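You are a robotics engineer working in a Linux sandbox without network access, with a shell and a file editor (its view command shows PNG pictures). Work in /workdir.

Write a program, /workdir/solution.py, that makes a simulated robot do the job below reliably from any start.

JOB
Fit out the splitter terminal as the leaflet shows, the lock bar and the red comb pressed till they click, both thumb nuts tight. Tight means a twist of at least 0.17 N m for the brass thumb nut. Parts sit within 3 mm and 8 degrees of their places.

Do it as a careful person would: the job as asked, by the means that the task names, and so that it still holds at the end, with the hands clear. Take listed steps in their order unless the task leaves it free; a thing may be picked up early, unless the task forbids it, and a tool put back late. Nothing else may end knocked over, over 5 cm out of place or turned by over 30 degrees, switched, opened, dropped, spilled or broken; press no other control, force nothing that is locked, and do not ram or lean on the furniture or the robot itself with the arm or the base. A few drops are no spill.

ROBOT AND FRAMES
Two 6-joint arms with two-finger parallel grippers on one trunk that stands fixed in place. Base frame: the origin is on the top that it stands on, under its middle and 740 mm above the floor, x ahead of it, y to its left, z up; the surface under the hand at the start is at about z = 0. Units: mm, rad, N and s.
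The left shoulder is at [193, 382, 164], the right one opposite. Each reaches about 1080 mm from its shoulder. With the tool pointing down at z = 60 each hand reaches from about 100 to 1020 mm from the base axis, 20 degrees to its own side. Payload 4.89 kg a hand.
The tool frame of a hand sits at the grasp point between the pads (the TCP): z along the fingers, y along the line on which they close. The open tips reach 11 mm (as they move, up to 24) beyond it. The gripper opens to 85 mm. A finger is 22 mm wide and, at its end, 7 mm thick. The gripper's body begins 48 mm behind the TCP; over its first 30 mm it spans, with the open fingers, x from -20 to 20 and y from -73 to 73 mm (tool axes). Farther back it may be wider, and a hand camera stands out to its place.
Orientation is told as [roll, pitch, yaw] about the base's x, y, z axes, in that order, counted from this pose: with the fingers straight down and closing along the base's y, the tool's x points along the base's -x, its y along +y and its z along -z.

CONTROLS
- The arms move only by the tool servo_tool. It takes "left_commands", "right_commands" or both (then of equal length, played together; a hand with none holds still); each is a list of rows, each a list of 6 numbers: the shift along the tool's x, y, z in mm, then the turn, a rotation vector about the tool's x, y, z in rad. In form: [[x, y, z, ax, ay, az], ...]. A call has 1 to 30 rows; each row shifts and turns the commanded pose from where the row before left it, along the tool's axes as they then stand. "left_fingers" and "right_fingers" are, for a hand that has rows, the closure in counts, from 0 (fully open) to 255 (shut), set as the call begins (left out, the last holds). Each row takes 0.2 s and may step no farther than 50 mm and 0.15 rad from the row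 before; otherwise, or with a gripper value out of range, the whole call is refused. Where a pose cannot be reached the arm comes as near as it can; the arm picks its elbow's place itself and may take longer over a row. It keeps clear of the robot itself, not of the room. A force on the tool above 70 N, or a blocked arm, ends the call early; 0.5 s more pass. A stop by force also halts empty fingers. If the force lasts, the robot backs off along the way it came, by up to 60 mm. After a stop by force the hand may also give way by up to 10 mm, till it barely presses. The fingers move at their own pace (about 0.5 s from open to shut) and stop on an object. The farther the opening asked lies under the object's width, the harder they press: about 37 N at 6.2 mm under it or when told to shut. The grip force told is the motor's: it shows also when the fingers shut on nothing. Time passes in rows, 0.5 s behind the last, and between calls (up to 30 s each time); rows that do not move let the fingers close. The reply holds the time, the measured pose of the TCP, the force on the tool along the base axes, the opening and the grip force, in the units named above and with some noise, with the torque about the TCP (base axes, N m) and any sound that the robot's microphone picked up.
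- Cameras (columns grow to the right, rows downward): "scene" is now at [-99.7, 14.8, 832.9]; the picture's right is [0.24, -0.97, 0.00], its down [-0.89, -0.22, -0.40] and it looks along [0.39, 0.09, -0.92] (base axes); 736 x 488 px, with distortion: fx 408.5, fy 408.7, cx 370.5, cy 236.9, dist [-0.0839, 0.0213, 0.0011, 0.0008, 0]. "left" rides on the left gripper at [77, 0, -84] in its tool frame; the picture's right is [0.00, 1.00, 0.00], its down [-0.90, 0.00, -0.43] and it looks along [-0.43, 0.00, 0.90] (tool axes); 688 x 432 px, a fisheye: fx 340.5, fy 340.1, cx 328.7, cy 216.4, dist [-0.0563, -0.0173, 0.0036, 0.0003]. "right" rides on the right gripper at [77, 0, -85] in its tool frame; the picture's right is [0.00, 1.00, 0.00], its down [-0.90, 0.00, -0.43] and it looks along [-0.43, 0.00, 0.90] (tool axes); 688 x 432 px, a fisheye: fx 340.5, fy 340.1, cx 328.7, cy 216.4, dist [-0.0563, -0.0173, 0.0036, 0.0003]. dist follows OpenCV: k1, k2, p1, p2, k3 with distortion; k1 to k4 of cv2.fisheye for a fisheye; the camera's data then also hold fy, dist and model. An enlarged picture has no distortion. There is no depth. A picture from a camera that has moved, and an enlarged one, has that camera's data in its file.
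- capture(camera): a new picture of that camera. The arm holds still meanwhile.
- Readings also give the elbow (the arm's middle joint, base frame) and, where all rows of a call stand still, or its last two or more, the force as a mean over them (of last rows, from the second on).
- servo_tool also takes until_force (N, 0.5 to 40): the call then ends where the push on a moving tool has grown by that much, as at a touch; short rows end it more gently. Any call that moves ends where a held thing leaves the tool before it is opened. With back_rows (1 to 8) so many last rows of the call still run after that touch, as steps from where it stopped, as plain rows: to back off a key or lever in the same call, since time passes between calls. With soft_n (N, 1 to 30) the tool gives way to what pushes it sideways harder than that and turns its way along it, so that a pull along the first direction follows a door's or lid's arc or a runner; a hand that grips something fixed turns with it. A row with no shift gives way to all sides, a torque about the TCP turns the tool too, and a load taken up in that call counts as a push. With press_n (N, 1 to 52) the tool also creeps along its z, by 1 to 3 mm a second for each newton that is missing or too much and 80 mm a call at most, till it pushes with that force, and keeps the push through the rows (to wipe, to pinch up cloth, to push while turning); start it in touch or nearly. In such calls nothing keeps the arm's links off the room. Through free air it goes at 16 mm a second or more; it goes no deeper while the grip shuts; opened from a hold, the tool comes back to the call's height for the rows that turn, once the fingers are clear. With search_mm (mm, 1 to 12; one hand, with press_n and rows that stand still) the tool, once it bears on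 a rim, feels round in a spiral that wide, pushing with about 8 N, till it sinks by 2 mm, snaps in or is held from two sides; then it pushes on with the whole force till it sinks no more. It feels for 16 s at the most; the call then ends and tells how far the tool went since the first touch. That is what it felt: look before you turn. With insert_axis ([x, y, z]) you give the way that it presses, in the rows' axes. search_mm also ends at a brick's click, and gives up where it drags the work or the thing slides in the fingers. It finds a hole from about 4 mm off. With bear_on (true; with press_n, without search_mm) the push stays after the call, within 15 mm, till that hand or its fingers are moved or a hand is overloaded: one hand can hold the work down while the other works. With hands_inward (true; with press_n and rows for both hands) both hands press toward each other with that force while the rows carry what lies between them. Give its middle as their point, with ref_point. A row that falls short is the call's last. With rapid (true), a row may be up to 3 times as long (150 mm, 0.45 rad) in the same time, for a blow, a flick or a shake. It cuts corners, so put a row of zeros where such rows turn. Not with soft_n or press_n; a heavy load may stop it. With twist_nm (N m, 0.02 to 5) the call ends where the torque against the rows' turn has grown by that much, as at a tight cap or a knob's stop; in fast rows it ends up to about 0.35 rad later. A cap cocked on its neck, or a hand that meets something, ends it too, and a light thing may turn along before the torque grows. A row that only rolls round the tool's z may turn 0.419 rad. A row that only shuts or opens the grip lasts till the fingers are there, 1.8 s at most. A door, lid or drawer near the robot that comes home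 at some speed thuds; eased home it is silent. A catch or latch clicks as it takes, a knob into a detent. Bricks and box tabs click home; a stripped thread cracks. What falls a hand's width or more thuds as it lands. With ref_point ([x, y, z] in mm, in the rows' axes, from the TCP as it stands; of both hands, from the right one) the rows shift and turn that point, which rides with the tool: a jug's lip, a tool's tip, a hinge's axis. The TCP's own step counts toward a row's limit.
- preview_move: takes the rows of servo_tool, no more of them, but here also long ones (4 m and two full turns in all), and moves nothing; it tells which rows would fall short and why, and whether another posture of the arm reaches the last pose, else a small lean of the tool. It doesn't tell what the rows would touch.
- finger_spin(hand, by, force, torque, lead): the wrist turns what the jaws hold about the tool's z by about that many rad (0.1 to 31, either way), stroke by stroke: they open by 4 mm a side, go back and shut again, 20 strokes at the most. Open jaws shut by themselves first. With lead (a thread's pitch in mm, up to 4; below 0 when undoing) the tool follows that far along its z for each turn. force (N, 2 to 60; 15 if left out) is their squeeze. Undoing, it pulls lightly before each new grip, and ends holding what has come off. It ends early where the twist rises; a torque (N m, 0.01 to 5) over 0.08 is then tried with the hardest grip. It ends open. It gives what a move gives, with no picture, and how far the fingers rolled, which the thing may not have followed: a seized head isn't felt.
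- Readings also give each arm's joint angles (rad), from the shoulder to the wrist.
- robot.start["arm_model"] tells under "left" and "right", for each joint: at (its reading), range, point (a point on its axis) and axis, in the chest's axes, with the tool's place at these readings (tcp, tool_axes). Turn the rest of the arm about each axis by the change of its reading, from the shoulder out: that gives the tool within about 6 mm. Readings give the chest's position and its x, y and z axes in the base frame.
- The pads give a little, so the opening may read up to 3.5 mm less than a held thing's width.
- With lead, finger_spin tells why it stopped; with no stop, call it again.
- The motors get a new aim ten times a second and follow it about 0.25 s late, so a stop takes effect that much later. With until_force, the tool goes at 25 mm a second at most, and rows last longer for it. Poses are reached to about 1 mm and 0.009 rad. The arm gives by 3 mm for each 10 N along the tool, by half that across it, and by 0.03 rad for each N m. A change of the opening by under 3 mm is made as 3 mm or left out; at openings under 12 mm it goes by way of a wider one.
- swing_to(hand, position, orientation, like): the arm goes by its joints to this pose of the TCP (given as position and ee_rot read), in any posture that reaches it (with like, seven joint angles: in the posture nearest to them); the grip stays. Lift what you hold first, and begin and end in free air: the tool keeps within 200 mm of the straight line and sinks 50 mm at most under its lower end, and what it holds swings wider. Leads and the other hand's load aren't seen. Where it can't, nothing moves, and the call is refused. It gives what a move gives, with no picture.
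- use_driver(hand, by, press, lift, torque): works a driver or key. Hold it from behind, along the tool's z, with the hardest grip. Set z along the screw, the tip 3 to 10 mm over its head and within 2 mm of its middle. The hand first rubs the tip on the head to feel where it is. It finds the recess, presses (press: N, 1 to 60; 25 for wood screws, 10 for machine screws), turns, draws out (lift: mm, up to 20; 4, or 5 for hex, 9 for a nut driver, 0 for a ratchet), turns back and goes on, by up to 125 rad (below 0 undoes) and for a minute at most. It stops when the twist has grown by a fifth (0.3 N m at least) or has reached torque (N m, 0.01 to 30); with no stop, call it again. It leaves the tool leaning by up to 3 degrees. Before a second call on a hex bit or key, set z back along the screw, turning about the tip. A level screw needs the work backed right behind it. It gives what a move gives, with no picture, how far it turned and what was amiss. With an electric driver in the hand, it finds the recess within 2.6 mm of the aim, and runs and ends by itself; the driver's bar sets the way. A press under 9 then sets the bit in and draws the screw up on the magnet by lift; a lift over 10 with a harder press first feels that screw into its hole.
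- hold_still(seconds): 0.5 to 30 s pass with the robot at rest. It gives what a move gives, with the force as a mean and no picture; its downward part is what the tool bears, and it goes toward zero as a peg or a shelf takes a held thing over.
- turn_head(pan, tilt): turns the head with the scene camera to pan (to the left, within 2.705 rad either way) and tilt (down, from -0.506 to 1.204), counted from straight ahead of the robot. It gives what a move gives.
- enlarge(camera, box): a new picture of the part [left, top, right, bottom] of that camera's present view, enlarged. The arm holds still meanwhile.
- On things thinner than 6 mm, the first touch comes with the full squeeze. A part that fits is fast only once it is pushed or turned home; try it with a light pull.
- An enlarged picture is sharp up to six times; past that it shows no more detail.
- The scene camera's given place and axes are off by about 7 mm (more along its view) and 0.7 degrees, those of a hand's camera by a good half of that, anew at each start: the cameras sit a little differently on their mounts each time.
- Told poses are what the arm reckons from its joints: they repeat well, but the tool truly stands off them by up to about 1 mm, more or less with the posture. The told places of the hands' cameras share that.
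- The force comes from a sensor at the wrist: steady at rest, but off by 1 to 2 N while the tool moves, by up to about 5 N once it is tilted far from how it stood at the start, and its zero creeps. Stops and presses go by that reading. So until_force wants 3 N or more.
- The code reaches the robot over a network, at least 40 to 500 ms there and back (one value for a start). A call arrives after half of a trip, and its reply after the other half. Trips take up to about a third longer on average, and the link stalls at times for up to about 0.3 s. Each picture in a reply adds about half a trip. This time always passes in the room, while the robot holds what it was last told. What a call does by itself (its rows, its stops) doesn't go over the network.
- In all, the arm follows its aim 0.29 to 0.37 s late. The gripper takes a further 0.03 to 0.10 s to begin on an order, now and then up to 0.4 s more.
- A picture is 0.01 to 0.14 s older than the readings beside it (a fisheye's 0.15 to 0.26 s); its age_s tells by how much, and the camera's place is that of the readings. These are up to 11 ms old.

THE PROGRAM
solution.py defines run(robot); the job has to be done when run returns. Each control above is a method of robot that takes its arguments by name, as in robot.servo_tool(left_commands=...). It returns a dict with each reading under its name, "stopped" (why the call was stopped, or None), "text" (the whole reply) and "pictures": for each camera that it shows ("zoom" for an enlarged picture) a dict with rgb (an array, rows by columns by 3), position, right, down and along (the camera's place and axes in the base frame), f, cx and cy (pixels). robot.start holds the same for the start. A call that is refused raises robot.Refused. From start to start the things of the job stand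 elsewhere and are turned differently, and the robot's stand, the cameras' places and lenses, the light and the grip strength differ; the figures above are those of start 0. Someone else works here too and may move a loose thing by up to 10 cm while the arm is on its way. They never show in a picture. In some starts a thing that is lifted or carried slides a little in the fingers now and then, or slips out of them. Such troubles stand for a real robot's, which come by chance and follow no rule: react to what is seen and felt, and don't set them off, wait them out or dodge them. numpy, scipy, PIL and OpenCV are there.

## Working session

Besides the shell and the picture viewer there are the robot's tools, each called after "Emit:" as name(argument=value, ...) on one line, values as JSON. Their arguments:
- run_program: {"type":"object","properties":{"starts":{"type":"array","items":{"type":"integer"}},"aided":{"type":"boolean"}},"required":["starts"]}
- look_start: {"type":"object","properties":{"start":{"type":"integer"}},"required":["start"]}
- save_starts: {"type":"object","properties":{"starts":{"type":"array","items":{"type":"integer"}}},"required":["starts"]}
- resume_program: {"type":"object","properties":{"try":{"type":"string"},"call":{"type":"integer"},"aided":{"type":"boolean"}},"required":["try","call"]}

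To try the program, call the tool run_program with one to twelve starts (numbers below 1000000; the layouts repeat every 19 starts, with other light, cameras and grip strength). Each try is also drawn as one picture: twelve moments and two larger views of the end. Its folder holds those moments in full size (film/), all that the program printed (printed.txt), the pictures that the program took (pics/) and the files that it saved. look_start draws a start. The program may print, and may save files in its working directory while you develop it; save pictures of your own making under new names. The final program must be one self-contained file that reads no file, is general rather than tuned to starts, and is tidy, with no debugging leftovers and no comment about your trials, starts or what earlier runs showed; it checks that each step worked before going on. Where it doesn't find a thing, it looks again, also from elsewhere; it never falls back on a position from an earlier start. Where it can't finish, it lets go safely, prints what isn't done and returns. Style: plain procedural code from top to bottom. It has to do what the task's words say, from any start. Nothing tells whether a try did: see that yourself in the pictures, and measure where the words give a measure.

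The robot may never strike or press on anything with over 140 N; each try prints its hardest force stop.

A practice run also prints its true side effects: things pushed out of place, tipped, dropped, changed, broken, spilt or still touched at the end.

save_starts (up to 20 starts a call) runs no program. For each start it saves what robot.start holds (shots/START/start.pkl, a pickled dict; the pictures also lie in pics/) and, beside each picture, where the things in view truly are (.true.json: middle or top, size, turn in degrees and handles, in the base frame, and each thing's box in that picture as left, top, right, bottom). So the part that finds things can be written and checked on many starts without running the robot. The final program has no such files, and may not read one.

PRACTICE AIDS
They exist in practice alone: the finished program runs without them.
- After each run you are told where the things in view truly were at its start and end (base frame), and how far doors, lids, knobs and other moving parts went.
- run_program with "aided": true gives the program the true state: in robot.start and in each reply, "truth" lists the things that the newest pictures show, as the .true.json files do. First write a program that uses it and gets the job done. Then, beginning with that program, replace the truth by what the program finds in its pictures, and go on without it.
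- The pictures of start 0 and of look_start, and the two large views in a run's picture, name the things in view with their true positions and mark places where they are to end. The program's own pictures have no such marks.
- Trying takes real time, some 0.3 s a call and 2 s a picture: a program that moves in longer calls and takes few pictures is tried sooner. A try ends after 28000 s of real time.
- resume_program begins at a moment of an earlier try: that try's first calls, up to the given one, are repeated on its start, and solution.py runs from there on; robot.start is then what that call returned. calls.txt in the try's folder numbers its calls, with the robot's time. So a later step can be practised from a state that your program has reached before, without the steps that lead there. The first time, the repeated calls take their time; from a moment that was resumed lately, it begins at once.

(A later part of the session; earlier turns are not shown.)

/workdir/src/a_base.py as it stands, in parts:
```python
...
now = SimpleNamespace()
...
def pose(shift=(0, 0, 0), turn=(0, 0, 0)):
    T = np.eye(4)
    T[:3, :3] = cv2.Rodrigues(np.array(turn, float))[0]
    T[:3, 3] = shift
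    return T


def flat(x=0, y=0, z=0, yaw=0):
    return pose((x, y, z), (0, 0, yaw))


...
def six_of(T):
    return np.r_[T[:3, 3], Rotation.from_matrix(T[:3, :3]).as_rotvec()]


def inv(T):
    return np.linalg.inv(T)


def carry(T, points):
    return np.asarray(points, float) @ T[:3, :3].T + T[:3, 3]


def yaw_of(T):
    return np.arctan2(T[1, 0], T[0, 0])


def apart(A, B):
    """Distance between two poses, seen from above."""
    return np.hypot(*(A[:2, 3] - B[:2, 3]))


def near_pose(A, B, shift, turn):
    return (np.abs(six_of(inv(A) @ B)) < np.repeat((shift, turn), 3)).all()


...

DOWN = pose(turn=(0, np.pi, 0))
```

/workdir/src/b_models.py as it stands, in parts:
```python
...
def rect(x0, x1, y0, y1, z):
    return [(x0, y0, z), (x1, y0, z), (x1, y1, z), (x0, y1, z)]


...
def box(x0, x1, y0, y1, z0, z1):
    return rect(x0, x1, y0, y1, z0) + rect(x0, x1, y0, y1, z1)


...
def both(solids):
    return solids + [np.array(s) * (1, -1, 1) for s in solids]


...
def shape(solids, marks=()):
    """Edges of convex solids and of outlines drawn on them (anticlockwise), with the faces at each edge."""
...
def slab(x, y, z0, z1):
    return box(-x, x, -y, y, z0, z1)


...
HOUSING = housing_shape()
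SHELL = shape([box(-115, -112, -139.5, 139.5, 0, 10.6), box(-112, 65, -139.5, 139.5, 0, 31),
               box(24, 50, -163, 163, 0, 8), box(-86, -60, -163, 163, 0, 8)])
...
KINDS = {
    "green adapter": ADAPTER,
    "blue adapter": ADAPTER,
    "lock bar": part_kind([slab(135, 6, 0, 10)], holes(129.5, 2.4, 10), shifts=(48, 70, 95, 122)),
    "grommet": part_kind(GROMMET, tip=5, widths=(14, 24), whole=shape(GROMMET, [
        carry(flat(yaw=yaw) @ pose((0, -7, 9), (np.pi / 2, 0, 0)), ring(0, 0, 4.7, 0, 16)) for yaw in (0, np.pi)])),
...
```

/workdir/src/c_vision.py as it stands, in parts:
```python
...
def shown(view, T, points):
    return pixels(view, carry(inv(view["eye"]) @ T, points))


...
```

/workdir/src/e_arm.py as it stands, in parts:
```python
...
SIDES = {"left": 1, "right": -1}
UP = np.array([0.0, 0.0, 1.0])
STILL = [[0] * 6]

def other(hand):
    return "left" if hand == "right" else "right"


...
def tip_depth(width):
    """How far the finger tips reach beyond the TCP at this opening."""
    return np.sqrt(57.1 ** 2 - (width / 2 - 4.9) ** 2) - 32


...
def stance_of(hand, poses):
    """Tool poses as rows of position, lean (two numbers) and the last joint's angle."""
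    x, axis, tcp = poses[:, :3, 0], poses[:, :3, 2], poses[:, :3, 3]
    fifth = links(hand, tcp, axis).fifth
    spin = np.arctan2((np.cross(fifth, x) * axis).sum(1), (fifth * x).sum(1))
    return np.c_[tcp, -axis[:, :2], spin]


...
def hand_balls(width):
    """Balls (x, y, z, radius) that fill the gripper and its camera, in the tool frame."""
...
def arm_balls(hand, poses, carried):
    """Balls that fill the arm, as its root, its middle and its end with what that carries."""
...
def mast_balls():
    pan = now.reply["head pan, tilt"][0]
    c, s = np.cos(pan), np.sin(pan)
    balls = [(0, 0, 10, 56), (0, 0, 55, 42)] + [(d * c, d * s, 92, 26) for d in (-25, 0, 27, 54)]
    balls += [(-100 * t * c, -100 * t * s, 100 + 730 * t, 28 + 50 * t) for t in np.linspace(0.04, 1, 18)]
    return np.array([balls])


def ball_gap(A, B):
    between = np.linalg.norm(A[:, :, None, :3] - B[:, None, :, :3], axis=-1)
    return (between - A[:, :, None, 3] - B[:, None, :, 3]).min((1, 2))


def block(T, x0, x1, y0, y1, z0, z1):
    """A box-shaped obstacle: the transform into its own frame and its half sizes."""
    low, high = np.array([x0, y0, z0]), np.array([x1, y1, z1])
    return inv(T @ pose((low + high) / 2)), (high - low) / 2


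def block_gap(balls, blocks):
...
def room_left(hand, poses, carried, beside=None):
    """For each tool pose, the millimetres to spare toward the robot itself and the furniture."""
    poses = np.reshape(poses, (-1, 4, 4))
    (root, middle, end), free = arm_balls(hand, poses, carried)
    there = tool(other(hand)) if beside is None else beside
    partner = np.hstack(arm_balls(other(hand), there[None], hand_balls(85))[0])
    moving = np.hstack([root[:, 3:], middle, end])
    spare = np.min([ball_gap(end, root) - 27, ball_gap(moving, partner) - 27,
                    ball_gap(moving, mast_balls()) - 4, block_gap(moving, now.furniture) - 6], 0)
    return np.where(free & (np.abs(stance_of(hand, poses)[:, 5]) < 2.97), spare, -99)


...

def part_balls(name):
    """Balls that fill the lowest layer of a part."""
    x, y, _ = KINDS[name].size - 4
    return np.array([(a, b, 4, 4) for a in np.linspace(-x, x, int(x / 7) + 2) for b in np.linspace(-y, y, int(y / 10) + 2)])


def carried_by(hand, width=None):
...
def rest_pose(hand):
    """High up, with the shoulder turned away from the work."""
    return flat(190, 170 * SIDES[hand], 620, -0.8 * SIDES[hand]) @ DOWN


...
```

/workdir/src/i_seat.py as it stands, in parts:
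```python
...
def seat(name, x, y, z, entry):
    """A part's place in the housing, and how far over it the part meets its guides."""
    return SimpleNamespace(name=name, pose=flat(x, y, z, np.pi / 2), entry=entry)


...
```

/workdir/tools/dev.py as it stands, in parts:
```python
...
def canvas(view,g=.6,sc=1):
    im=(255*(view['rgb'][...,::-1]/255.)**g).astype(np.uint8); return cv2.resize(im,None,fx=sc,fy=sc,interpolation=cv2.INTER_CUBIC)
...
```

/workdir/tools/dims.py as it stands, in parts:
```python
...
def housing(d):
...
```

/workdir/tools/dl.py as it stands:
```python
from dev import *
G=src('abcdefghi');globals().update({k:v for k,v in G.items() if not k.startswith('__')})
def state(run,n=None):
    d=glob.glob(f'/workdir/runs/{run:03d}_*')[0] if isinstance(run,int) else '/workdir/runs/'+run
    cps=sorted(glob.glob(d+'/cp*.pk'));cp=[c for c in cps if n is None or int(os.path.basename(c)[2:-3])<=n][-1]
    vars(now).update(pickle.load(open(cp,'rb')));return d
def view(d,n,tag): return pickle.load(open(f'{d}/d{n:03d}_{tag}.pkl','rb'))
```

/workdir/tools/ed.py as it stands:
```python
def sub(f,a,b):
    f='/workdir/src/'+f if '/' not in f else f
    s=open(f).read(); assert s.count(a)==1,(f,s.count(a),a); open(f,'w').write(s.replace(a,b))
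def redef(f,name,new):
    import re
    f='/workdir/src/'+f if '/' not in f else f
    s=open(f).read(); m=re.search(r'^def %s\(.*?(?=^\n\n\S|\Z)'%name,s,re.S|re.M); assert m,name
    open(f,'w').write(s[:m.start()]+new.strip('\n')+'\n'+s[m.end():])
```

View /workdir/start0/pics/000_scene.png

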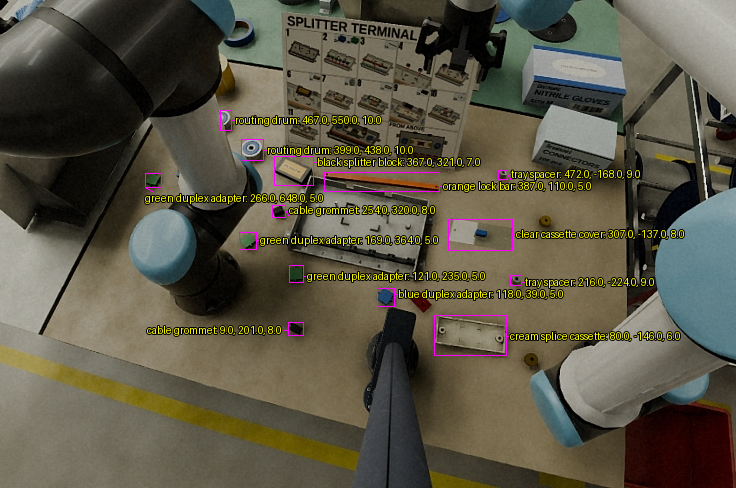

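```bash
cd /workdir; cat tools/dev.py; ls runs/027_start25 | head -20; ls runs/027_start25/film
```

```text
import sys,glob,pickle,json,time,os
def src(*names):
    g={}
    for f in sorted(glob.glob('/workdir/src/*.py')):
        if not names or os.path.basename(f)[0] in names[0]: exec(compile(open(f).read(),f,'exec'),g)
    return g
import numpy as np,cv2
np.set_printoptions(precision=2,suppress=True,linewidth=170)
def loadpic(f):
    f=f.replace('.png','').replace('.json','')
    p=json.load(open(f+'.json')); p['rgb']=cv2.imread(f+'.png')[...,::-1].copy(); return p
def canvas(view,g=.6,sc=1):
    im=(255*(view['rgb'][...,::-1]/255.)**g).astype(np.uint8); return cv2.resize(im,None,fx=sc,fy=sc,interpolation=cv2.INTER_CUBIC)
def paint(G,im,model,view,T,sc=1,within=1.2):
    o=G['edge_matches'](model,view,T,2.5*within,4)
    if not o: return im
    for (u,v),d,w in zip(o.uv-o.off[:,None]*o.normal,o.off,o.weight): cv2.circle(im,(int(((u+.5)*sc-.5)*16),int(((v+.5)*sc-.5)*16)),12,(0,255,0) if abs(d)<within and w>.1 else (0,0,255),-1,cv2.LINE_AA,4)
    return im
def sheet(ims,cols,name,size=None):
    if size: ims=[cv2.resize(i,(size,int(size*i.shape[0]/i.shape[1])),interpolation=cv2.INTER_AREA) for i in ims]
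    h=max(i.shape[0] for i in ims);w=max(i.shape[1] for i in ims);M=np.zeros((h*((len(ims)+cols-1)//cols),w*cols,3),np.uint8)
    for k,i in enumerate(ims): M[h*(k//cols):h*(k//cols)+i.shape[0],w*(k%cols):w*(k%cols)+i.shape[1]]=i
    cv2.imwrite(name,M)
def label(im,t,at=(3,14),c=(0,255,255)): cv2.putText(im,str(t),(int(at[0]),int(at[1])),0,.45,c,1,cv2.LINE_AA); return im
calls.txt
cp038.pk
cp056.pk
cp073.pk
cp103.pk
cp143.pk
cp160.pk
cp183.pk
cp207.pk
cp225.pk
cp242.pk
cp259.pk
cp277.pk
cp294.pk
cp312.pk
cp343.pk
cp365.pk
cp390.pk
cp407.pk
cp427.pk
00_0s.png
01_37s.png
02_85s.png
03_131s.png
04_188s.png
05_263s.png
06_362s.png
07_501s.png
08_690s.png
09_808s.png
10_990s.png
11_1169s.png
```

```bash
cd /workdir; cp -r src /workdir/tools/src_027; cp exp.py tools/exp_drop1.py
cat > src/g_grasp.py <<'EOF'

# ---------------------------------------------------------------- choosing a grip

HOVER = 64
PITCHES = (0, 0.15, -0.15, 0.3, -0.3, 0.45, -0.45, 0.6, -0.6, 0.75, -0.7, 0.9)     # below 0 the camera is low
QUARTER_TURNS = [pose(turn=turn) for turn in Rotation.create_group("O").as_rotvec()]
BENCH = block(np.eye(4), -2000, 2000, -2000, 2000, -200, 0)


def raised(T, height):
    return pose((0, 0, height)) @ T


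def hover_over(T):
    """The tool drawn back from that pose, and lifted."""
    return raised(T @ flat(z=-25), HOVER - 25)


def blocks_of(solids, T):
    """A box round each solid; round a wide cylinder, four that make an octagon."""
    blocks = []
    for solid in solids:
        low, high = np.min(solid, 0), np.max(solid, 0)
        middle, (x, y, _) = T @ flat(*(low + high)[:2] / 2), (high - low) / 2
        sides = [(k * np.pi / 4, 0.42 * x) for k in range(4)] if len(solid) > 32 and x > 7 else [(0, y)]
        blocks += [block(middle @ flat(yaw=yaw), -x, x, -y, y, low[2], high[2]) for yaw, y in sides]
    return blocks


def loose_blocks(part):
    """All loose parts but this one."""
    others = [(p.pose, KINDS[p.name].size) for p in now.parts if p is not part]
    return [block(T, -x, x, -y, y, 0, z) for T, (x, y, z) in others]


def obstacles(part):
    """Those, the housing and what is fitted in it."""
    fitted = [blocks_of(KINDS[step.name].whole.solids, now.housing @ step.pose) for step in now.done]
    return sum(fitted, blocks_of(HOUSING.solids + HOUSING_FLOOR, now.housing)) + loose_blocks(part)


def as_it_lies(name, T):
    """The part as a box on its lowest side: that side's frame in the part's, and how the box is held."""
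    kind = KINDS[name]
    half = kind.size * (1, 1, 0.5)
    turn = max(QUARTER_TURNS, key=lambda Q: (T @ Q)[2, 2] + 1e-4 * np.abs(Q[:3, 0]) @ half)
    if turn[2, 2] > 0.5:
        return np.eye(4), kind
    x, y, z = half @ np.abs(turn[:3, :3])
    return flat(z=half[2]) @ turn @ flat(z=-z), SimpleNamespace(
        size=(x, y, 2 * z), turns=kind.turns or turn[2, 2] > -0.5, tip=max(2.5, z - 7),
        widths=[width for width in (2 * y, 2 * x) if width < 70], shifts=(0, 0.4 * x, -0.4 * x)[:3 if x > 30 else 1])


def setting_down(name, held, width):
    """How a part that is held so (the tool in its frame) is best let go over a place on the bench: its pose,
    as upright as the hand can lean, and what it costs that it is not upright or has a way to fall."""
    x, y, z = held[2, :3]
    wanted = np.arctan2(x, -z) if abs(y) < 0.5 else 0
    pitch = np.clip(wanted, -0.7, 0.95)
    T = flat(yaw=yaw_of(held @ flat(yaw=np.pi / 2)) - np.pi / 2) @ pose(turn=(0, pitch, 0)) @ DOWN
    lowest = carry(T @ inv(held), slab(*KINDS[name].size[:2], 0, KINDS[name].size[2]))[:, 2].min()
    fall = max(0, lowest + 1 - carry(T, rect(-11, 11, 0, 0, tip_depth(width)))[:, 2].min())
    T = T @ inv(held)
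    T[:3, 3] = 0, 0, T[2, 3] - lowest + fall
    return T, 30 * (abs(wanted - pitch) if abs(y) < 0.5 else 2.5) + 3 * fall


def grips(name, T):
    """The ways to hold a part that lies at T. With a plain one it can go straight into its seat."""
    (side, kind), ways = as_it_lies(name, T), []
    choices = [(0,), (0,), (14, 8)] if lies_flat(T) else [(0, 6, 11), (0, 3, 6), (14, 8, 5)]
    for quarter, shift, pitch, back, lift in itertools.product(
            np.arange(0, 4, 1 if kind.turns else 0.25), kind.shifts, PITCHES, *choices[:2]):
        across, lean = int(quarter) % 2 * kind.turns, pose(turn=(0, pitch, 0)) @ DOWN
        tip = np.array([(back - 6 * (abs(pitch) > 0.2)) * (np.sign(pitch) or 1), 0, kind.tip + lift + 11 * np.sin(abs(pitch))])
        aside, _, beyond = (kind.size[2] / 2 * UP - tip) @ lean[:3, :3]
        if across < len(kind.widths) and abs(aside) < 13 and beyond < 3:
            width = kind.widths[across]
            held = side @ flat(yaw=quarter * np.pi / 2) @ pose(tip - (shift, 0, 0)) @ lean @ flat(z=-tip_depth(width))
            plain = lies_flat(T) and not (across or pitch or shift != kind.shifts[0])
            cost = setting_down(name, held, width)[1] + 20 * (not plain) + 20 * abs(pitch) + 4 * across
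            cost += abs(shift - kind.shifts[0]) / 15 + back / 2 + 2 * lift
            ways += [SimpleNamespace(tool=held, width=width, open=width + extra, plain=plain, cost=cost - extra / 3)
                     for extra in choices[2]]
    return ways


def touches(name, T):
    """The ways to set the shut fingers on top of a part, to slide it."""
    (side, kind), ways = as_it_lies(name, T), []
    for yaw, roll, pitch in itertools.product(np.arange(16) * np.pi / 8, np.arange(-3, 4) * 0.2, np.arange(-3, 5) * 0.22):
        lean = flat(yaw=yaw) @ pose(turn=(roll, pitch, 0)) @ DOWN
        corner = np.r_[-np.sign(lean[2, :2].round(3)) * (11, 7), tip_depth(0)]
        ways.append(SimpleNamespace(tool=side @ flat(z=kind.size[2]) @ lean @ pose(-corner), width=0, open=0,
                                    plain=False, cost=(70 if lies_flat(T) else 130) + 10 * np.hypot(2 * roll, pitch)))
    return ways


def clearance(poses, balls, blocks):
    centres = balls[:, :3] @ poses[:, :3, :3].transpose(0, 2, 1) + poses[:, None, :3, 3]
    return block_gap(np.dstack([centres, np.tile(balls[:, 3], (len(poses), 1))]), blocks)


def hand_gap(poses, way, blocks):
    """The hand's room among the blocks as it comes in and shuts; none if it is too low or too level."""
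    gaps = [clearance(poses @ flat(z=-back), hand_balls(width), blocks)
            for back, width in ((0, way.width), (0, way.open), (12, way.open), (25, way.open))]
    return np.min(gaps, 0) * (clearance(poses, hand_balls(way.width), [BENCH]) > 0.5) * (poses[:, 2, 2] < -0.57)


def room_around(hand, poses, balls):
    """The arm's room at these poses, straight over them and drawn back from them."""
    return np.min([room_left(hand, at, balls, rest_pose(other(hand)))
                   for at in (poses, raised(poses, HOVER), poses @ flat(z=-25), hover_over(poses))], 0)


def with_room(part, ways, place, hands=SIDES):
    """The best of the ways that have room with the part at that place, with its hand; or None."""
    best, ways = None, sorted(ways, key=lambda way: way.cost)
    blocks = [b for b in obstacles(part) if block_gap(np.r_[place[:3, 3], 160 + KINDS[part.name].size[0]][None, None], [b]) < 0]
    for batch in (ways[first:first + 240] for first in range(0, len(ways), 240)):
        for opened in {(way.width, way.open) for way in batch}:
            some = [way for way in batch if (way.width, way.open) == opened and (not best or way.cost < best.cost)]
            poses = np.array([place @ way.tool for way in some])
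            gaps = hand_gap(poses, some[0], blocks) if some else np.zeros(0)
            free = np.flatnonzero(gaps > 1)
            for hand in hands if len(free) else ():
                reach = np.hypot(*(place[:2, 3] - (60, 420 * SIDES[hand])))
                for k, room in zip(free, room_around(hand, poses[free], hand_balls(opened[1]))):
                    failed = sum(near_pose(T, poses[k], 30, 0.35) for side, T in now.failed if side == hand)
                    cost = some[k].cost + 12 / gaps[k] + 30 / (abs(room) + 3) + reach / 200 + 30 * failed
                    if room > 0 and (not best or cost < best.cost):
                        best = SimpleNamespace(**{**vars(some[k]), "hand": hand, "cost": cost})
    return best


def ways_for(part):
    return grips(part.name, part.pose) + touches(part.name, part.pose)


def choose_grip(parts):
    """The part and the grip that promise most, or None. If need be, the grip counts on the head being
    turned aside or on the arm coming closer to the robot than usual."""
    options, ways, pan = [], [ways_for(part) for part in parts], now.pan
    for extra, slack, turned in ((0, 0, 0), (60, 0, 1.3), (60, 0, -1.3), (80, 8, 0), (110, 16, 0), (150, 16, 1.3), (150, 16, -1.3)):
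        now.slack, now.pan = slack, turned
        for part, some in zip(parts, ways):
            least = min([option.cost for option in options], default=999)
            grip = with_room(part, [way for way in some if way.cost + extra - 10 < least], part.pose)
            if grip:
                options.append(SimpleNamespace(part=part, grip=grip, slack=slack, pan=turned,
                                               cost=grip.cost + extra - 10 * part.quality))
    now.slack, now.pan = 0, pan
    return min(options, key=lambda option: option.cost, default=None)


def free_places(part, places, hand):
    """Those of the places (part poses) where the part would lie clear and could be gripped plainly."""
    blocks = now.shell + loose_blocks(part) + now.furniture
    places = places[clearance(places, part_balls(part.name), blocks) > (9 if lies_flat(part.pose) else 24)]
    good = np.zeros(len(places), bool)
    for way in [way for way in grips(part.name, np.eye(4)) if way.plain][::2 if KINDS[part.name].turns else 8]:
        poses, balls = places @ way.tool, hand_balls(way.open)
        good |= (clearance(poses, balls, blocks) > 6) & (room_around(hand, poses, balls) > 6 + now.slack)
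    return places[good]


def staging_places(part, grip):
    """Poses in which to let go of the part on the bench so that it can be taken plainly, nearest first."""
    spread = [now.housing @ flat(x, y) for x in range(-250, 131, 12) for y in range(-450, 451, 25)]
    spread.sort(key=lambda T: apart(T, part.pose) + 0.5 * apart(T, now.housing))
    yaws = [yaw_of(part.pose)] + [yaw_of(now.housing) + k * np.pi / 2 for k in range(4)]
    release, balls = setting_down(part.name, grip.tool, grip.width)[0], hand_balls(grip.open)
    for first in range(0, len(spread), 40):
        places = np.array([flat(*T[:2, 3], 0, yaw) for T in spread[first:first + 40] for yaw in yaws])
        places = free_places(part, places, grip.hand) @ release
        poses = places @ grip.tool
        yield from places[(clearance(poses, balls, now.shell + loose_blocks(part)) > 4)
                          & (room_around(grip.hand, poses, balls) > 4 + now.slack)]


def sliding_place(part, touch):
    """The nearest place to which the part can be slid in a straight line, and where it can be gripped."""
    blocks, body, ways = obstacles(part) + now.furniture, part_balls(part.name), grips(part.name, part.pose)
    least = min(3, clearance(part.pose[None], body, blocks)[0] - 0.5)
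    for distance, turn in itertools.product(range(20, 150, 15), yaw_of(part.pose) + np.arange(16) * np.pi / 8):
        line = np.array([flat(d * np.cos(turn), d * np.sin(turn)) @ part.pose for d in np.linspace(0, distance, 9)])
        poses = line @ touch.tool
        if (clearance(line, body, blocks).min() > least and clearance(poses, hand_balls(0), blocks).min() > 1
                and room_around(touch.hand, poses, hand_balls(0)).min() > 0
                and with_room(part, ways, line[-3]) and with_room(part, ways, line[-1])):
            return line[-1]
    return None
EOF
cd tools; cat > /tmp/e1.py <<'EOF'
import sys; sys.path.insert(0,'/workdir/tools')
from ed import *
sub('a_base.py','''DOWN = pose(turn=(0, np.pi, 0))''','''def lies_flat(T):
    """Whether a part at that pose stands upright on the bench."""
    return T[2, 2] > 0.99 and abs(T[2, 3]) < 2.5


def flattened(T):
    return flat(*T[:2, 3], 0, yaw_of(T))


UP = np.array([0.0, 0.0, 1.0])
DOWN = pose(turn=(0, np.pi, 0))''')
sub('e_arm.py','UP = np.array([0.0, 0.0, 1.0])\n','')
sub('b_models.py','''SHELL = shape(''','''HOUSING_FLOOR = [box(-115, 65, -139.5, 139.5, 0, 4.2)] + both([box(24, 50, 139, 163, 0, 9), box(-86, -60, 139, 163, 0, 9)])
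SHELL = shape(''')
sub('e_arm.py','''    pan = now.reply["head pan, tilt"][0]
    c, s = np.cos(pan), np.sin(pan)''','''    c, s = np.cos(now.pan), np.sin(now.pan)''')
sub('e_arm.py','''    spare = np.min([ball_gap(end, root) - 27, ball_gap(moving, partner) - 27,
                    ball_gap(moving, mast_balls()) - 4, block_gap(moving, now.furniture) - 6], 0)''','''    spare = np.min([ball_gap(end, root) - 27 + now.slack, ball_gap(moving, partner) - 27 + now.slack,
                    ball_gap(moving, mast_balls()) - 4, block_gap(moving, now.furniture) - 6,
                    block_gap(np.hstack([middle, end[:, :3]]), now.low_ground)], 0)''')
redef('e_arm.py','part_balls','''
def part_balls(name):
    """Balls that fill the lowest and the highest layer of a part."""
    x, y, z = KINDS[name].size - 4
    return np.array(list(itertools.product(np.linspace(-x, x, int(x / 7) + 2), np.linspace(-y, y, int(y / 10) + 2), (4, z), [4])))
''')
EOF
python /tmp/e1.py
cat > d23.py <<'EOF'
from dl import *
def prep():
    now.pan=0;now.slack=0;now.failed=[];now.ghosts=[]
def tell(p):
    t0=time.time();o=choose_grip([p]);t1=time.time()
    if not o: return 'NONE %.0fs'%(t1-t0)
    g=o.grip;now.slack,now.pan=o.slack,o.pan;T=p.pose@g.tool
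    s='%s w%.0f o%.0f plain %d cost %.0f lean %.2f pan %.1f slack %d'%(g.hand,g.width,g.open,g.plain,o.cost,np.arccos(-T[2,2]),o.pan,o.slack)
    if not g.plain:
        pl=next(staging_places(p,g),None) if g.width else sliding_place(p,g)
        s+=' NO PLACE' if pl is None else ' -> %s tilt %.2f'%(pl[:3,3].round(),np.arccos(np.clip(pl[2,2],-1,1)))
    now.slack=now.pan=0
    return s+' %.0f+%.0fs'%(t1-t0,time.time()-t1)
if __name__=='__main__':
  for run,name,at in [('027_start37','lock bar',None),('027_start34','comb',None),('027_start35','grommet',(75,24,125)),('027_start36','spacer',(170,-402,0))]:
    d=state(run);prep();ps=[p for p in now.parts if p.name==name]
    if at: ps=[SimpleNamespace(name=name,pose=flat(at[0],at[1],0,np.radians(at[2])),quality=1)];now.parts=[p for p in now.parts if p.name!=name]
    for p in ps: print(run,p.name,p.pose[:2,3],round(yaw_of(p.pose),2),tell(p))
  for pan in (0,1.3,-1.3):
    now.pan=pan;print([room_left(h,rest_pose(h),hand_balls(85),rest_pose(other(h))) for h in SIDES])
EOF
OMP_NUM_THREADS=1 python d23.py
```

```text
027_start37 lock bar [ 412.   -129.04] 1.59 right w0 o0 plain 0 cost 67 lean 0.22 pan 0.0 slack 0 -> [ 426. -143.   -0.] tilt 0.00 1+1s
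027_start34 comb [ 627.26 -337.51] -2.95 right w0 o0 plain 0 cost 85 lean 0.64 pan 0.0 slack 0 NO PLACE 3+3s
027_start35 grommet [75. 24.] 2.18 left w24 o38 plain 0 cost 78 lean 0.15 pan -1.3 slack 0 -> [109.   5.   0.] tilt 0.00 3+1s
027_start36 spacer [ 170. -402.] 0.0 right w16 o30 plain 0 cost 29 lean 0.70 pan 0.0 slack 0 -> [ 217. -195.    0.] tilt 0.00 1+4s
[array([93.]), array([93.])]
[array([93.]), array([64.23])]
[array([64.23]), array([93.])]
```

```bash
cd /workdir; ls -la src; grep -n "^def " src/g_grasp.py | head -30; grep -n "now.slack\|now.pan" src/e_arm.py
```

```text
total 112
drwxr-xr-x  2 agent agent  4096 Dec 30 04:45 .
drwxr-xr-x 11 agent agent  4096 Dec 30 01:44 ..
-rw-r--r--  1 agent agent  1646 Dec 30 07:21 a_base.py
-rw-r--r--  1 agent agent  7376 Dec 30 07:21 b_models.py
-rw-r--r--  1 agent agent  9868 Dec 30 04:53 c_vision.py
-rw-r--r--  1 agent agent  9462 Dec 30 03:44 d_find.py
-rw-r--r--  1 agent agent  9578 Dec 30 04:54 e0_fallen.py
-rw-r--r--  1 agent agent 11015 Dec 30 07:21 e_arm.py
-rw-r--r--  1 agent agent  9132 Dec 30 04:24 f_look.py
-rw-r--r--  1 agent agent 10947 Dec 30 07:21 g_grasp.py
-rw-r--r--  1 agent agent  7768 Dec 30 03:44 h_fetch.py
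-rw-r--r--  1 agent agent  8922 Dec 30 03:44 i_seat.py
10:def raised(T, height):
14:def hover_over(T):
19:def blocks_of(solids, T):
30:def loose_blocks(part):
36:def obstacles(part):
42:def as_it_lies(name, T):
55:def setting_down(name, held, width):
69:def grips(name, T):
89:def touches(name, T):
100:def clearance(poses, balls, blocks):
105:def hand_gap(poses, way, blocks):
112:def room_around(hand, poses, balls):
118:def with_room(part, ways, place, hands=SIDES):
138:def ways_for(part):
142:def choose_grip(parts):
158:def free_places(part, places, hand):
169:def staging_places(part, grip):
183:def sliding_place(part, touch):
93:    c, s = np.cos(now.pan), np.sin(now.pan)
126:    spare = np.min([ball_gap(end, root) - 27 + now.slack, ball_gap(moving, partner) - 27 + now.slack,
```

```bash
cd /workdir/tools; cat > d24.py <<'EOF'
from d23 import *
d=state('027_start34');prep();p=[p for p in now.parts if p.name=='comb'][0]
print('comb in housing frame',six_of(inv(now.housing)@p.pose),now.housing[:2,3],yaw_of(now.housing))
for into,half in now.furniture: print((inv(now.housing)@inv(into))[:3,3],half, 'gap',clearance(p.pose[None],part_balls('comb'),[(into,half)]))
print([(q.name,(inv(now.housing)@q.pose)[:2,3].round()) for q in now.parts])
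EOF
python d24.py; rm -f ../v/*; ls ../runs/027_start34/*tile* ../runs/027_start34/film | head -20
```

```text
comb in housing frame [ 292.95 -267.01    0.17   -0.     -0.     -2.95] [334.46 -70.34] -0.0005608297467564192
[800.   0. 160.] [400. 900. 160.] gap [85.84]
[-50. 918. 140.] [450. 282. 140.] gap [99.]
[  592.5 -1047.5   390. ] [607.5 352.5 440. ] gap [99.]
[297.5 480.5  42. ] [47.5 47.5 42. ] gap [99.]
[ 319.  -457.5   57.5] [ 81.  107.5  57.5] gap [68.15]
[259.96 -16.31 135.8 ] [157.5 211.    5. ] gap [73.65]
[279.81 -15.82   5.03] [ 95. 211.   4.] gap [25.67]
[326.56 -15.38  86.47] [ 47.5 211.   85. ] gap [25.67]
[('thumb nut', array([-177.,  -72.])), ('thumb nut', array([ 115., -346.])), ('cover', array([  21., -273.])), ('comb', array([ 293., -267.]))]
../runs/027_start34/d038_tile0.pkl
../runs/027_start34/d038_tile1.pkl
../runs/027_start34/d038_tile2.pkl
../runs/027_start34/d038_tile3.pkl
../runs/027_start34/d038_tile4.pkl
../runs/027_start34/d038_tile5.pkl
../runs/027_start34/d112_tile0.pkl
../runs/027_start34/d112_tile1.pkl
../runs/027_start34/d112_tile2.pkl
../runs/027_start34/d112_tile3.pkl
../runs/027_start34/d112_tile4.pkl
../runs/027_start34/d112_tile5.pkl
../runs/027_start34/d227_tile0.pkl
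../runs/027_start34/d227_tile1.pkl
../runs/027_start34/d227_tile2.pkl
../runs/027_start34/d227_tile3.pkl
../runs/027_start34/d227_tile4.pkl
../runs/027_start34/d227_tile5.pkl

../runs/027_start34/film:
```

```bash
cd /workdir/tools; cat > d24.py <<'EOF'
from d23 import *
d=state('027_start34');prep();p=[p for p in now.parts if p.name=='comb'][0]
v=view(d,38,'tile3');im=canvas(v)
for into,half in now.furniture[4:]:
    m=shape([box(-half[0],half[0],-half[1],half[1],-half[2],half[2])])
    for a,b in m.ends:
        u=shown(v,inv(into),np.linspace(a,b,60))
        for q in u: cv2.circle(im,(int(q[0]),int(q[1])),1,(0,255,0),-1)
cv2.imwrite('../v/a.png',im)
ways=grips('comb',p.pose)
for hand in ['right']:
    poses=np.array([p.pose@w.tool for w in ways]);r=np.array([room_around(hand,P[None],hand_balls(w.open))[0] for P,w in zip(poses,ways)])
    for k in np.argsort(-r)[:8]: print(r[k].round(1),ways[k].width,ways[k].open,poses[k][:3,2],poses[k][:3,0])
EOF
python d24.py
```

```text
-20.9 24 32 [ 0.77  0.15 -0.62] [0.61 0.12 0.78]
-22.0 24 38 [ 0.77  0.15 -0.62] [0.61 0.12 0.78]
-22.4 24 32 [ 0.67  0.13 -0.73] [0.72 0.14 0.68]
-22.6 24 38 [ 0.55  0.1  -0.83] [0.81 0.15 0.56]
-22.6 24 38 [ 0.55  0.1  -0.83] [-0.81 -0.15 -0.56]
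-23.0 24 32 [ 0.63  0.12 -0.76] [-0.75 -0.14 -0.64]
-23.2 24 32 [ 0.55  0.1  -0.83] [0.81 0.15 0.56]
-23.2 24 32 [ 0.55  0.1  -0.83] [-0.81 -0.15 -0.56]
```

View /workdir/v/a.png

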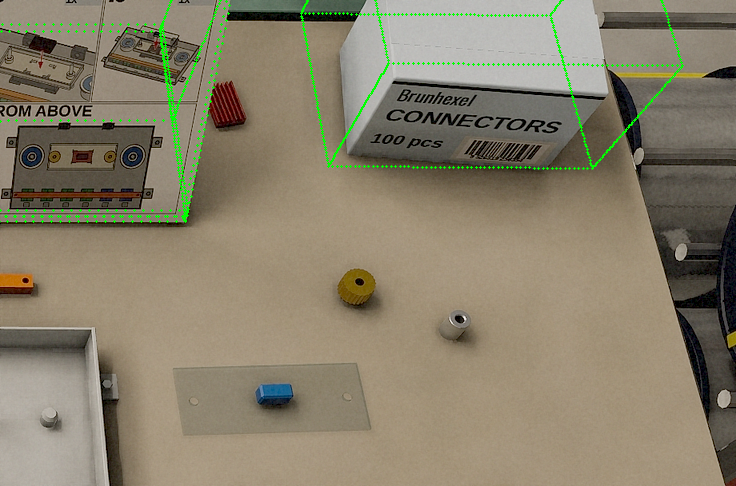

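```bash
cd /workdir/tools; cat > d24.py <<'EOF'
from d23 import *
d=state('027_start34');prep();p=[p for p in now.parts if p.name=='comb'][0]
def limit(hand,T,balls):
    (root,middle,end),free=arm_balls(hand,T[None],balls);mv=np.hstack([root[:,3:],middle,end])[0]
    g=np.array([[block_gap(b[None,None],[f])[0] for b in mv] for f in now.furniture]);i,j=np.unravel_index(g.argmin(),g.shape)
    return 'blk%d ball%d(r%.0f) %.0f'%(i,j-10-14,mv[j,3],g.min()-6),free[0],round(stance_of(hand,T[None])[0,5],1)
for w in grips('comb',p.pose):
    T=p.pose@w.tool
    if w.open==48 and T[1,0]<0: print(T[:3,2],limit('right',T,hand_balls(48)),limit('right',hover_over(T),hand_balls(48))[0])
for dx,dy in [(0,-20),(0,-35),(-30,-20),(-60,-20),(-90,-20),(-120,-20),(-150,-20)]:
    g=with_room(p,grips('comb',p.pose),flat(dx,dy)@p.pose);print(dx,dy,g and (g.cost,g.hand,g.width))
EOF
python d24.py
```

```text
[ 0. -0. -1.] ('blk7 ball33(r19) -24', np.True_, np.float64(-1.8)) blk5 ball32(r19) -24
[ 0.03 -0.15 -0.99] ('blk5 ball31(r42) -33', np.True_, np.float64(-1.8)) blk5 ball30(r42) -31
[-0.03  0.15 -0.99] ('blk4 ball35(r25) -32', np.True_, np.float64(-1.9)) blk5 ball32(r19) -4
[ 0.05 -0.29 -0.96] ('blk7 ball31(r42) -51', np.True_, np.float64(-1.7)) blk5 ball30(r42) -43
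[-0.05  0.29 -0.96] ('blk4 ball35(r25) -46', np.True_, np.float64(-2.0)) blk5 ball32(r19) 11
[ 0.08 -0.43 -0.9 ] ('blk7 ball30(r42) -50', np.True_, np.float64(-1.7)) blk7 ball29(r38) -47
[-0.08  0.43 -0.9 ] ('blk4 ball35(r25) -63', np.True_, np.float64(-2.1)) blk4 ball35(r25) -1
[ 0.1  -0.55 -0.83] ('blk7 ball28(r24) -52', np.True_, np.float64(-1.6)) blk7 ball27(r22) -49
[-0.1   0.55 -0.83] ('blk4 ball36(r25) -77', np.True_, np.float64(-2.2)) blk4 ball35(r25) -21
[ 0.13 -0.67 -0.73] ('blk7 ball28(r24) -64', np.True_, np.float64(-1.5)) blk7 ball27(r22) -61
[-0.12  0.63 -0.76] ('blk4 ball36(r25) -82', np.True_, np.float64(-2.2)) blk4 ball35(r25) -36
[ 0.15 -0.77 -0.62] ('blk7 ball28(r24) -72', np.True_, np.float64(-1.5)) blk7 ball27(r22) -71
0 -20 None
0 -35 None
-30 -20 (np.float64(46.256744085253374), 'right', 24)
-60 -20 (np.float64(33.0138801356099), 'right', 24)
-90 -20 (np.float64(4.061753150784211), 'right', 24)
-120 -20 (np.float64(-1.028947807276967), 'right', 24)
-150 -20 (np.float64(-1.2711181645906873), 'right', 24)
```

```bash
cd /workdir/tools; cat > /tmp/e1.py <<'EOF'
import sys; sys.path.insert(0,'/workdir/tools')
from ed import *
redef('g_grasp.py','sliding_place','''
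def sliding_places(part, touch):
    """Places to which the part can be slid in a straight line and where it can be gripped, nearest first."""
    blocks, body, ways = obstacles(part) + now.furniture, part_balls(part.name), grips(part.name, part.pose)
    least, hand, shut = min(3, clearance(part.pose[None], body, blocks)[0] - 0.5), touch.hand, hand_balls(0)
    for distance, turn in itertools.product(range(20, 180, 15), yaw_of(part.pose) + np.arange(24) * np.pi / 12):
        line = np.array([flat(d * np.cos(turn), d * np.sin(turn)) @ part.pose for d in np.linspace(0, distance, 9)])
        poses = line @ touch.tool
        if (room_left(hand, [*poses, raised(poses[-1], HOVER)], shut, rest_pose(other(hand))).min() > 0
                and clearance(line, body, blocks).min() > least and clearance(poses, shut, blocks).min() > 1
                and with_room(part, ways, line[-3]) and with_room(part, ways, line[-1])):
            yield line[-1]


def next_place(part, grip):
    """Where that grip or touch is to bring the part before it is taken plainly, or None."""
    return next((staging_places if grip.width else sliding_places)(part, grip), None)
''')
sub('/workdir/tools/d23.py',"next(staging_places(p,g),None) if g.width else sliding_place(p,g)","next_place(p,g)")
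EOF
python /tmp/e1.py; cat > d24.py <<'EOF'
from d23 import *
d=state('027_start34');prep();p=[p for p in now.parts if p.name=='comb'][0]
for k in range(5):
    print(tell(p));o=choose_grip([p]);T=p.pose@o.grip.tool;print('   ',T[:3,2],T[:3,0]);now.failed.append((o.grip.hand,T))
EOF
OMP_NUM_THREADS=1 python d24.py
```

```text
right w0 o0 plain 0 cost 85 lean 0.64 pan 0.0 slack 0 -> [ 533. -330.   -0.] tilt 0.00 3+3s
    [ 0.58  0.13 -0.8 ] [-0.48  0.85 -0.21]
left w0 o0 plain 0 cost 87 lean 0.64 pan 0.0 slack 0 -> [ 533. -330.   -0.] tilt 0.00 3+3s
    [ 0.58  0.13 -0.8 ] [-0.48  0.85 -0.21]
right w0 o0 plain 0 cost 88 lean 0.89 pan 0.0 slack 0 -> [ 582. -359.   -0.] tilt 0.00 3+3s
    [ 0.76  0.18 -0.63] [-0.3  -0.76 -0.58]
right w0 o0 plain 0 cost 88 lean 0.74 pan 0.0 slack 0 -> [ 563. -350.   -0.] tilt 0.00 3+3s
    [ 0.64  0.23 -0.74] [-0.68  0.62 -0.4 ]
left w0 o0 plain 0 cost 90 lean 0.89 pan 0.0 slack 0 -> [ 582. -359.   -0.] tilt 0.00 4+4s
    [ 0.76  0.18 -0.63] [-0.3  -0.76 -0.58]
```

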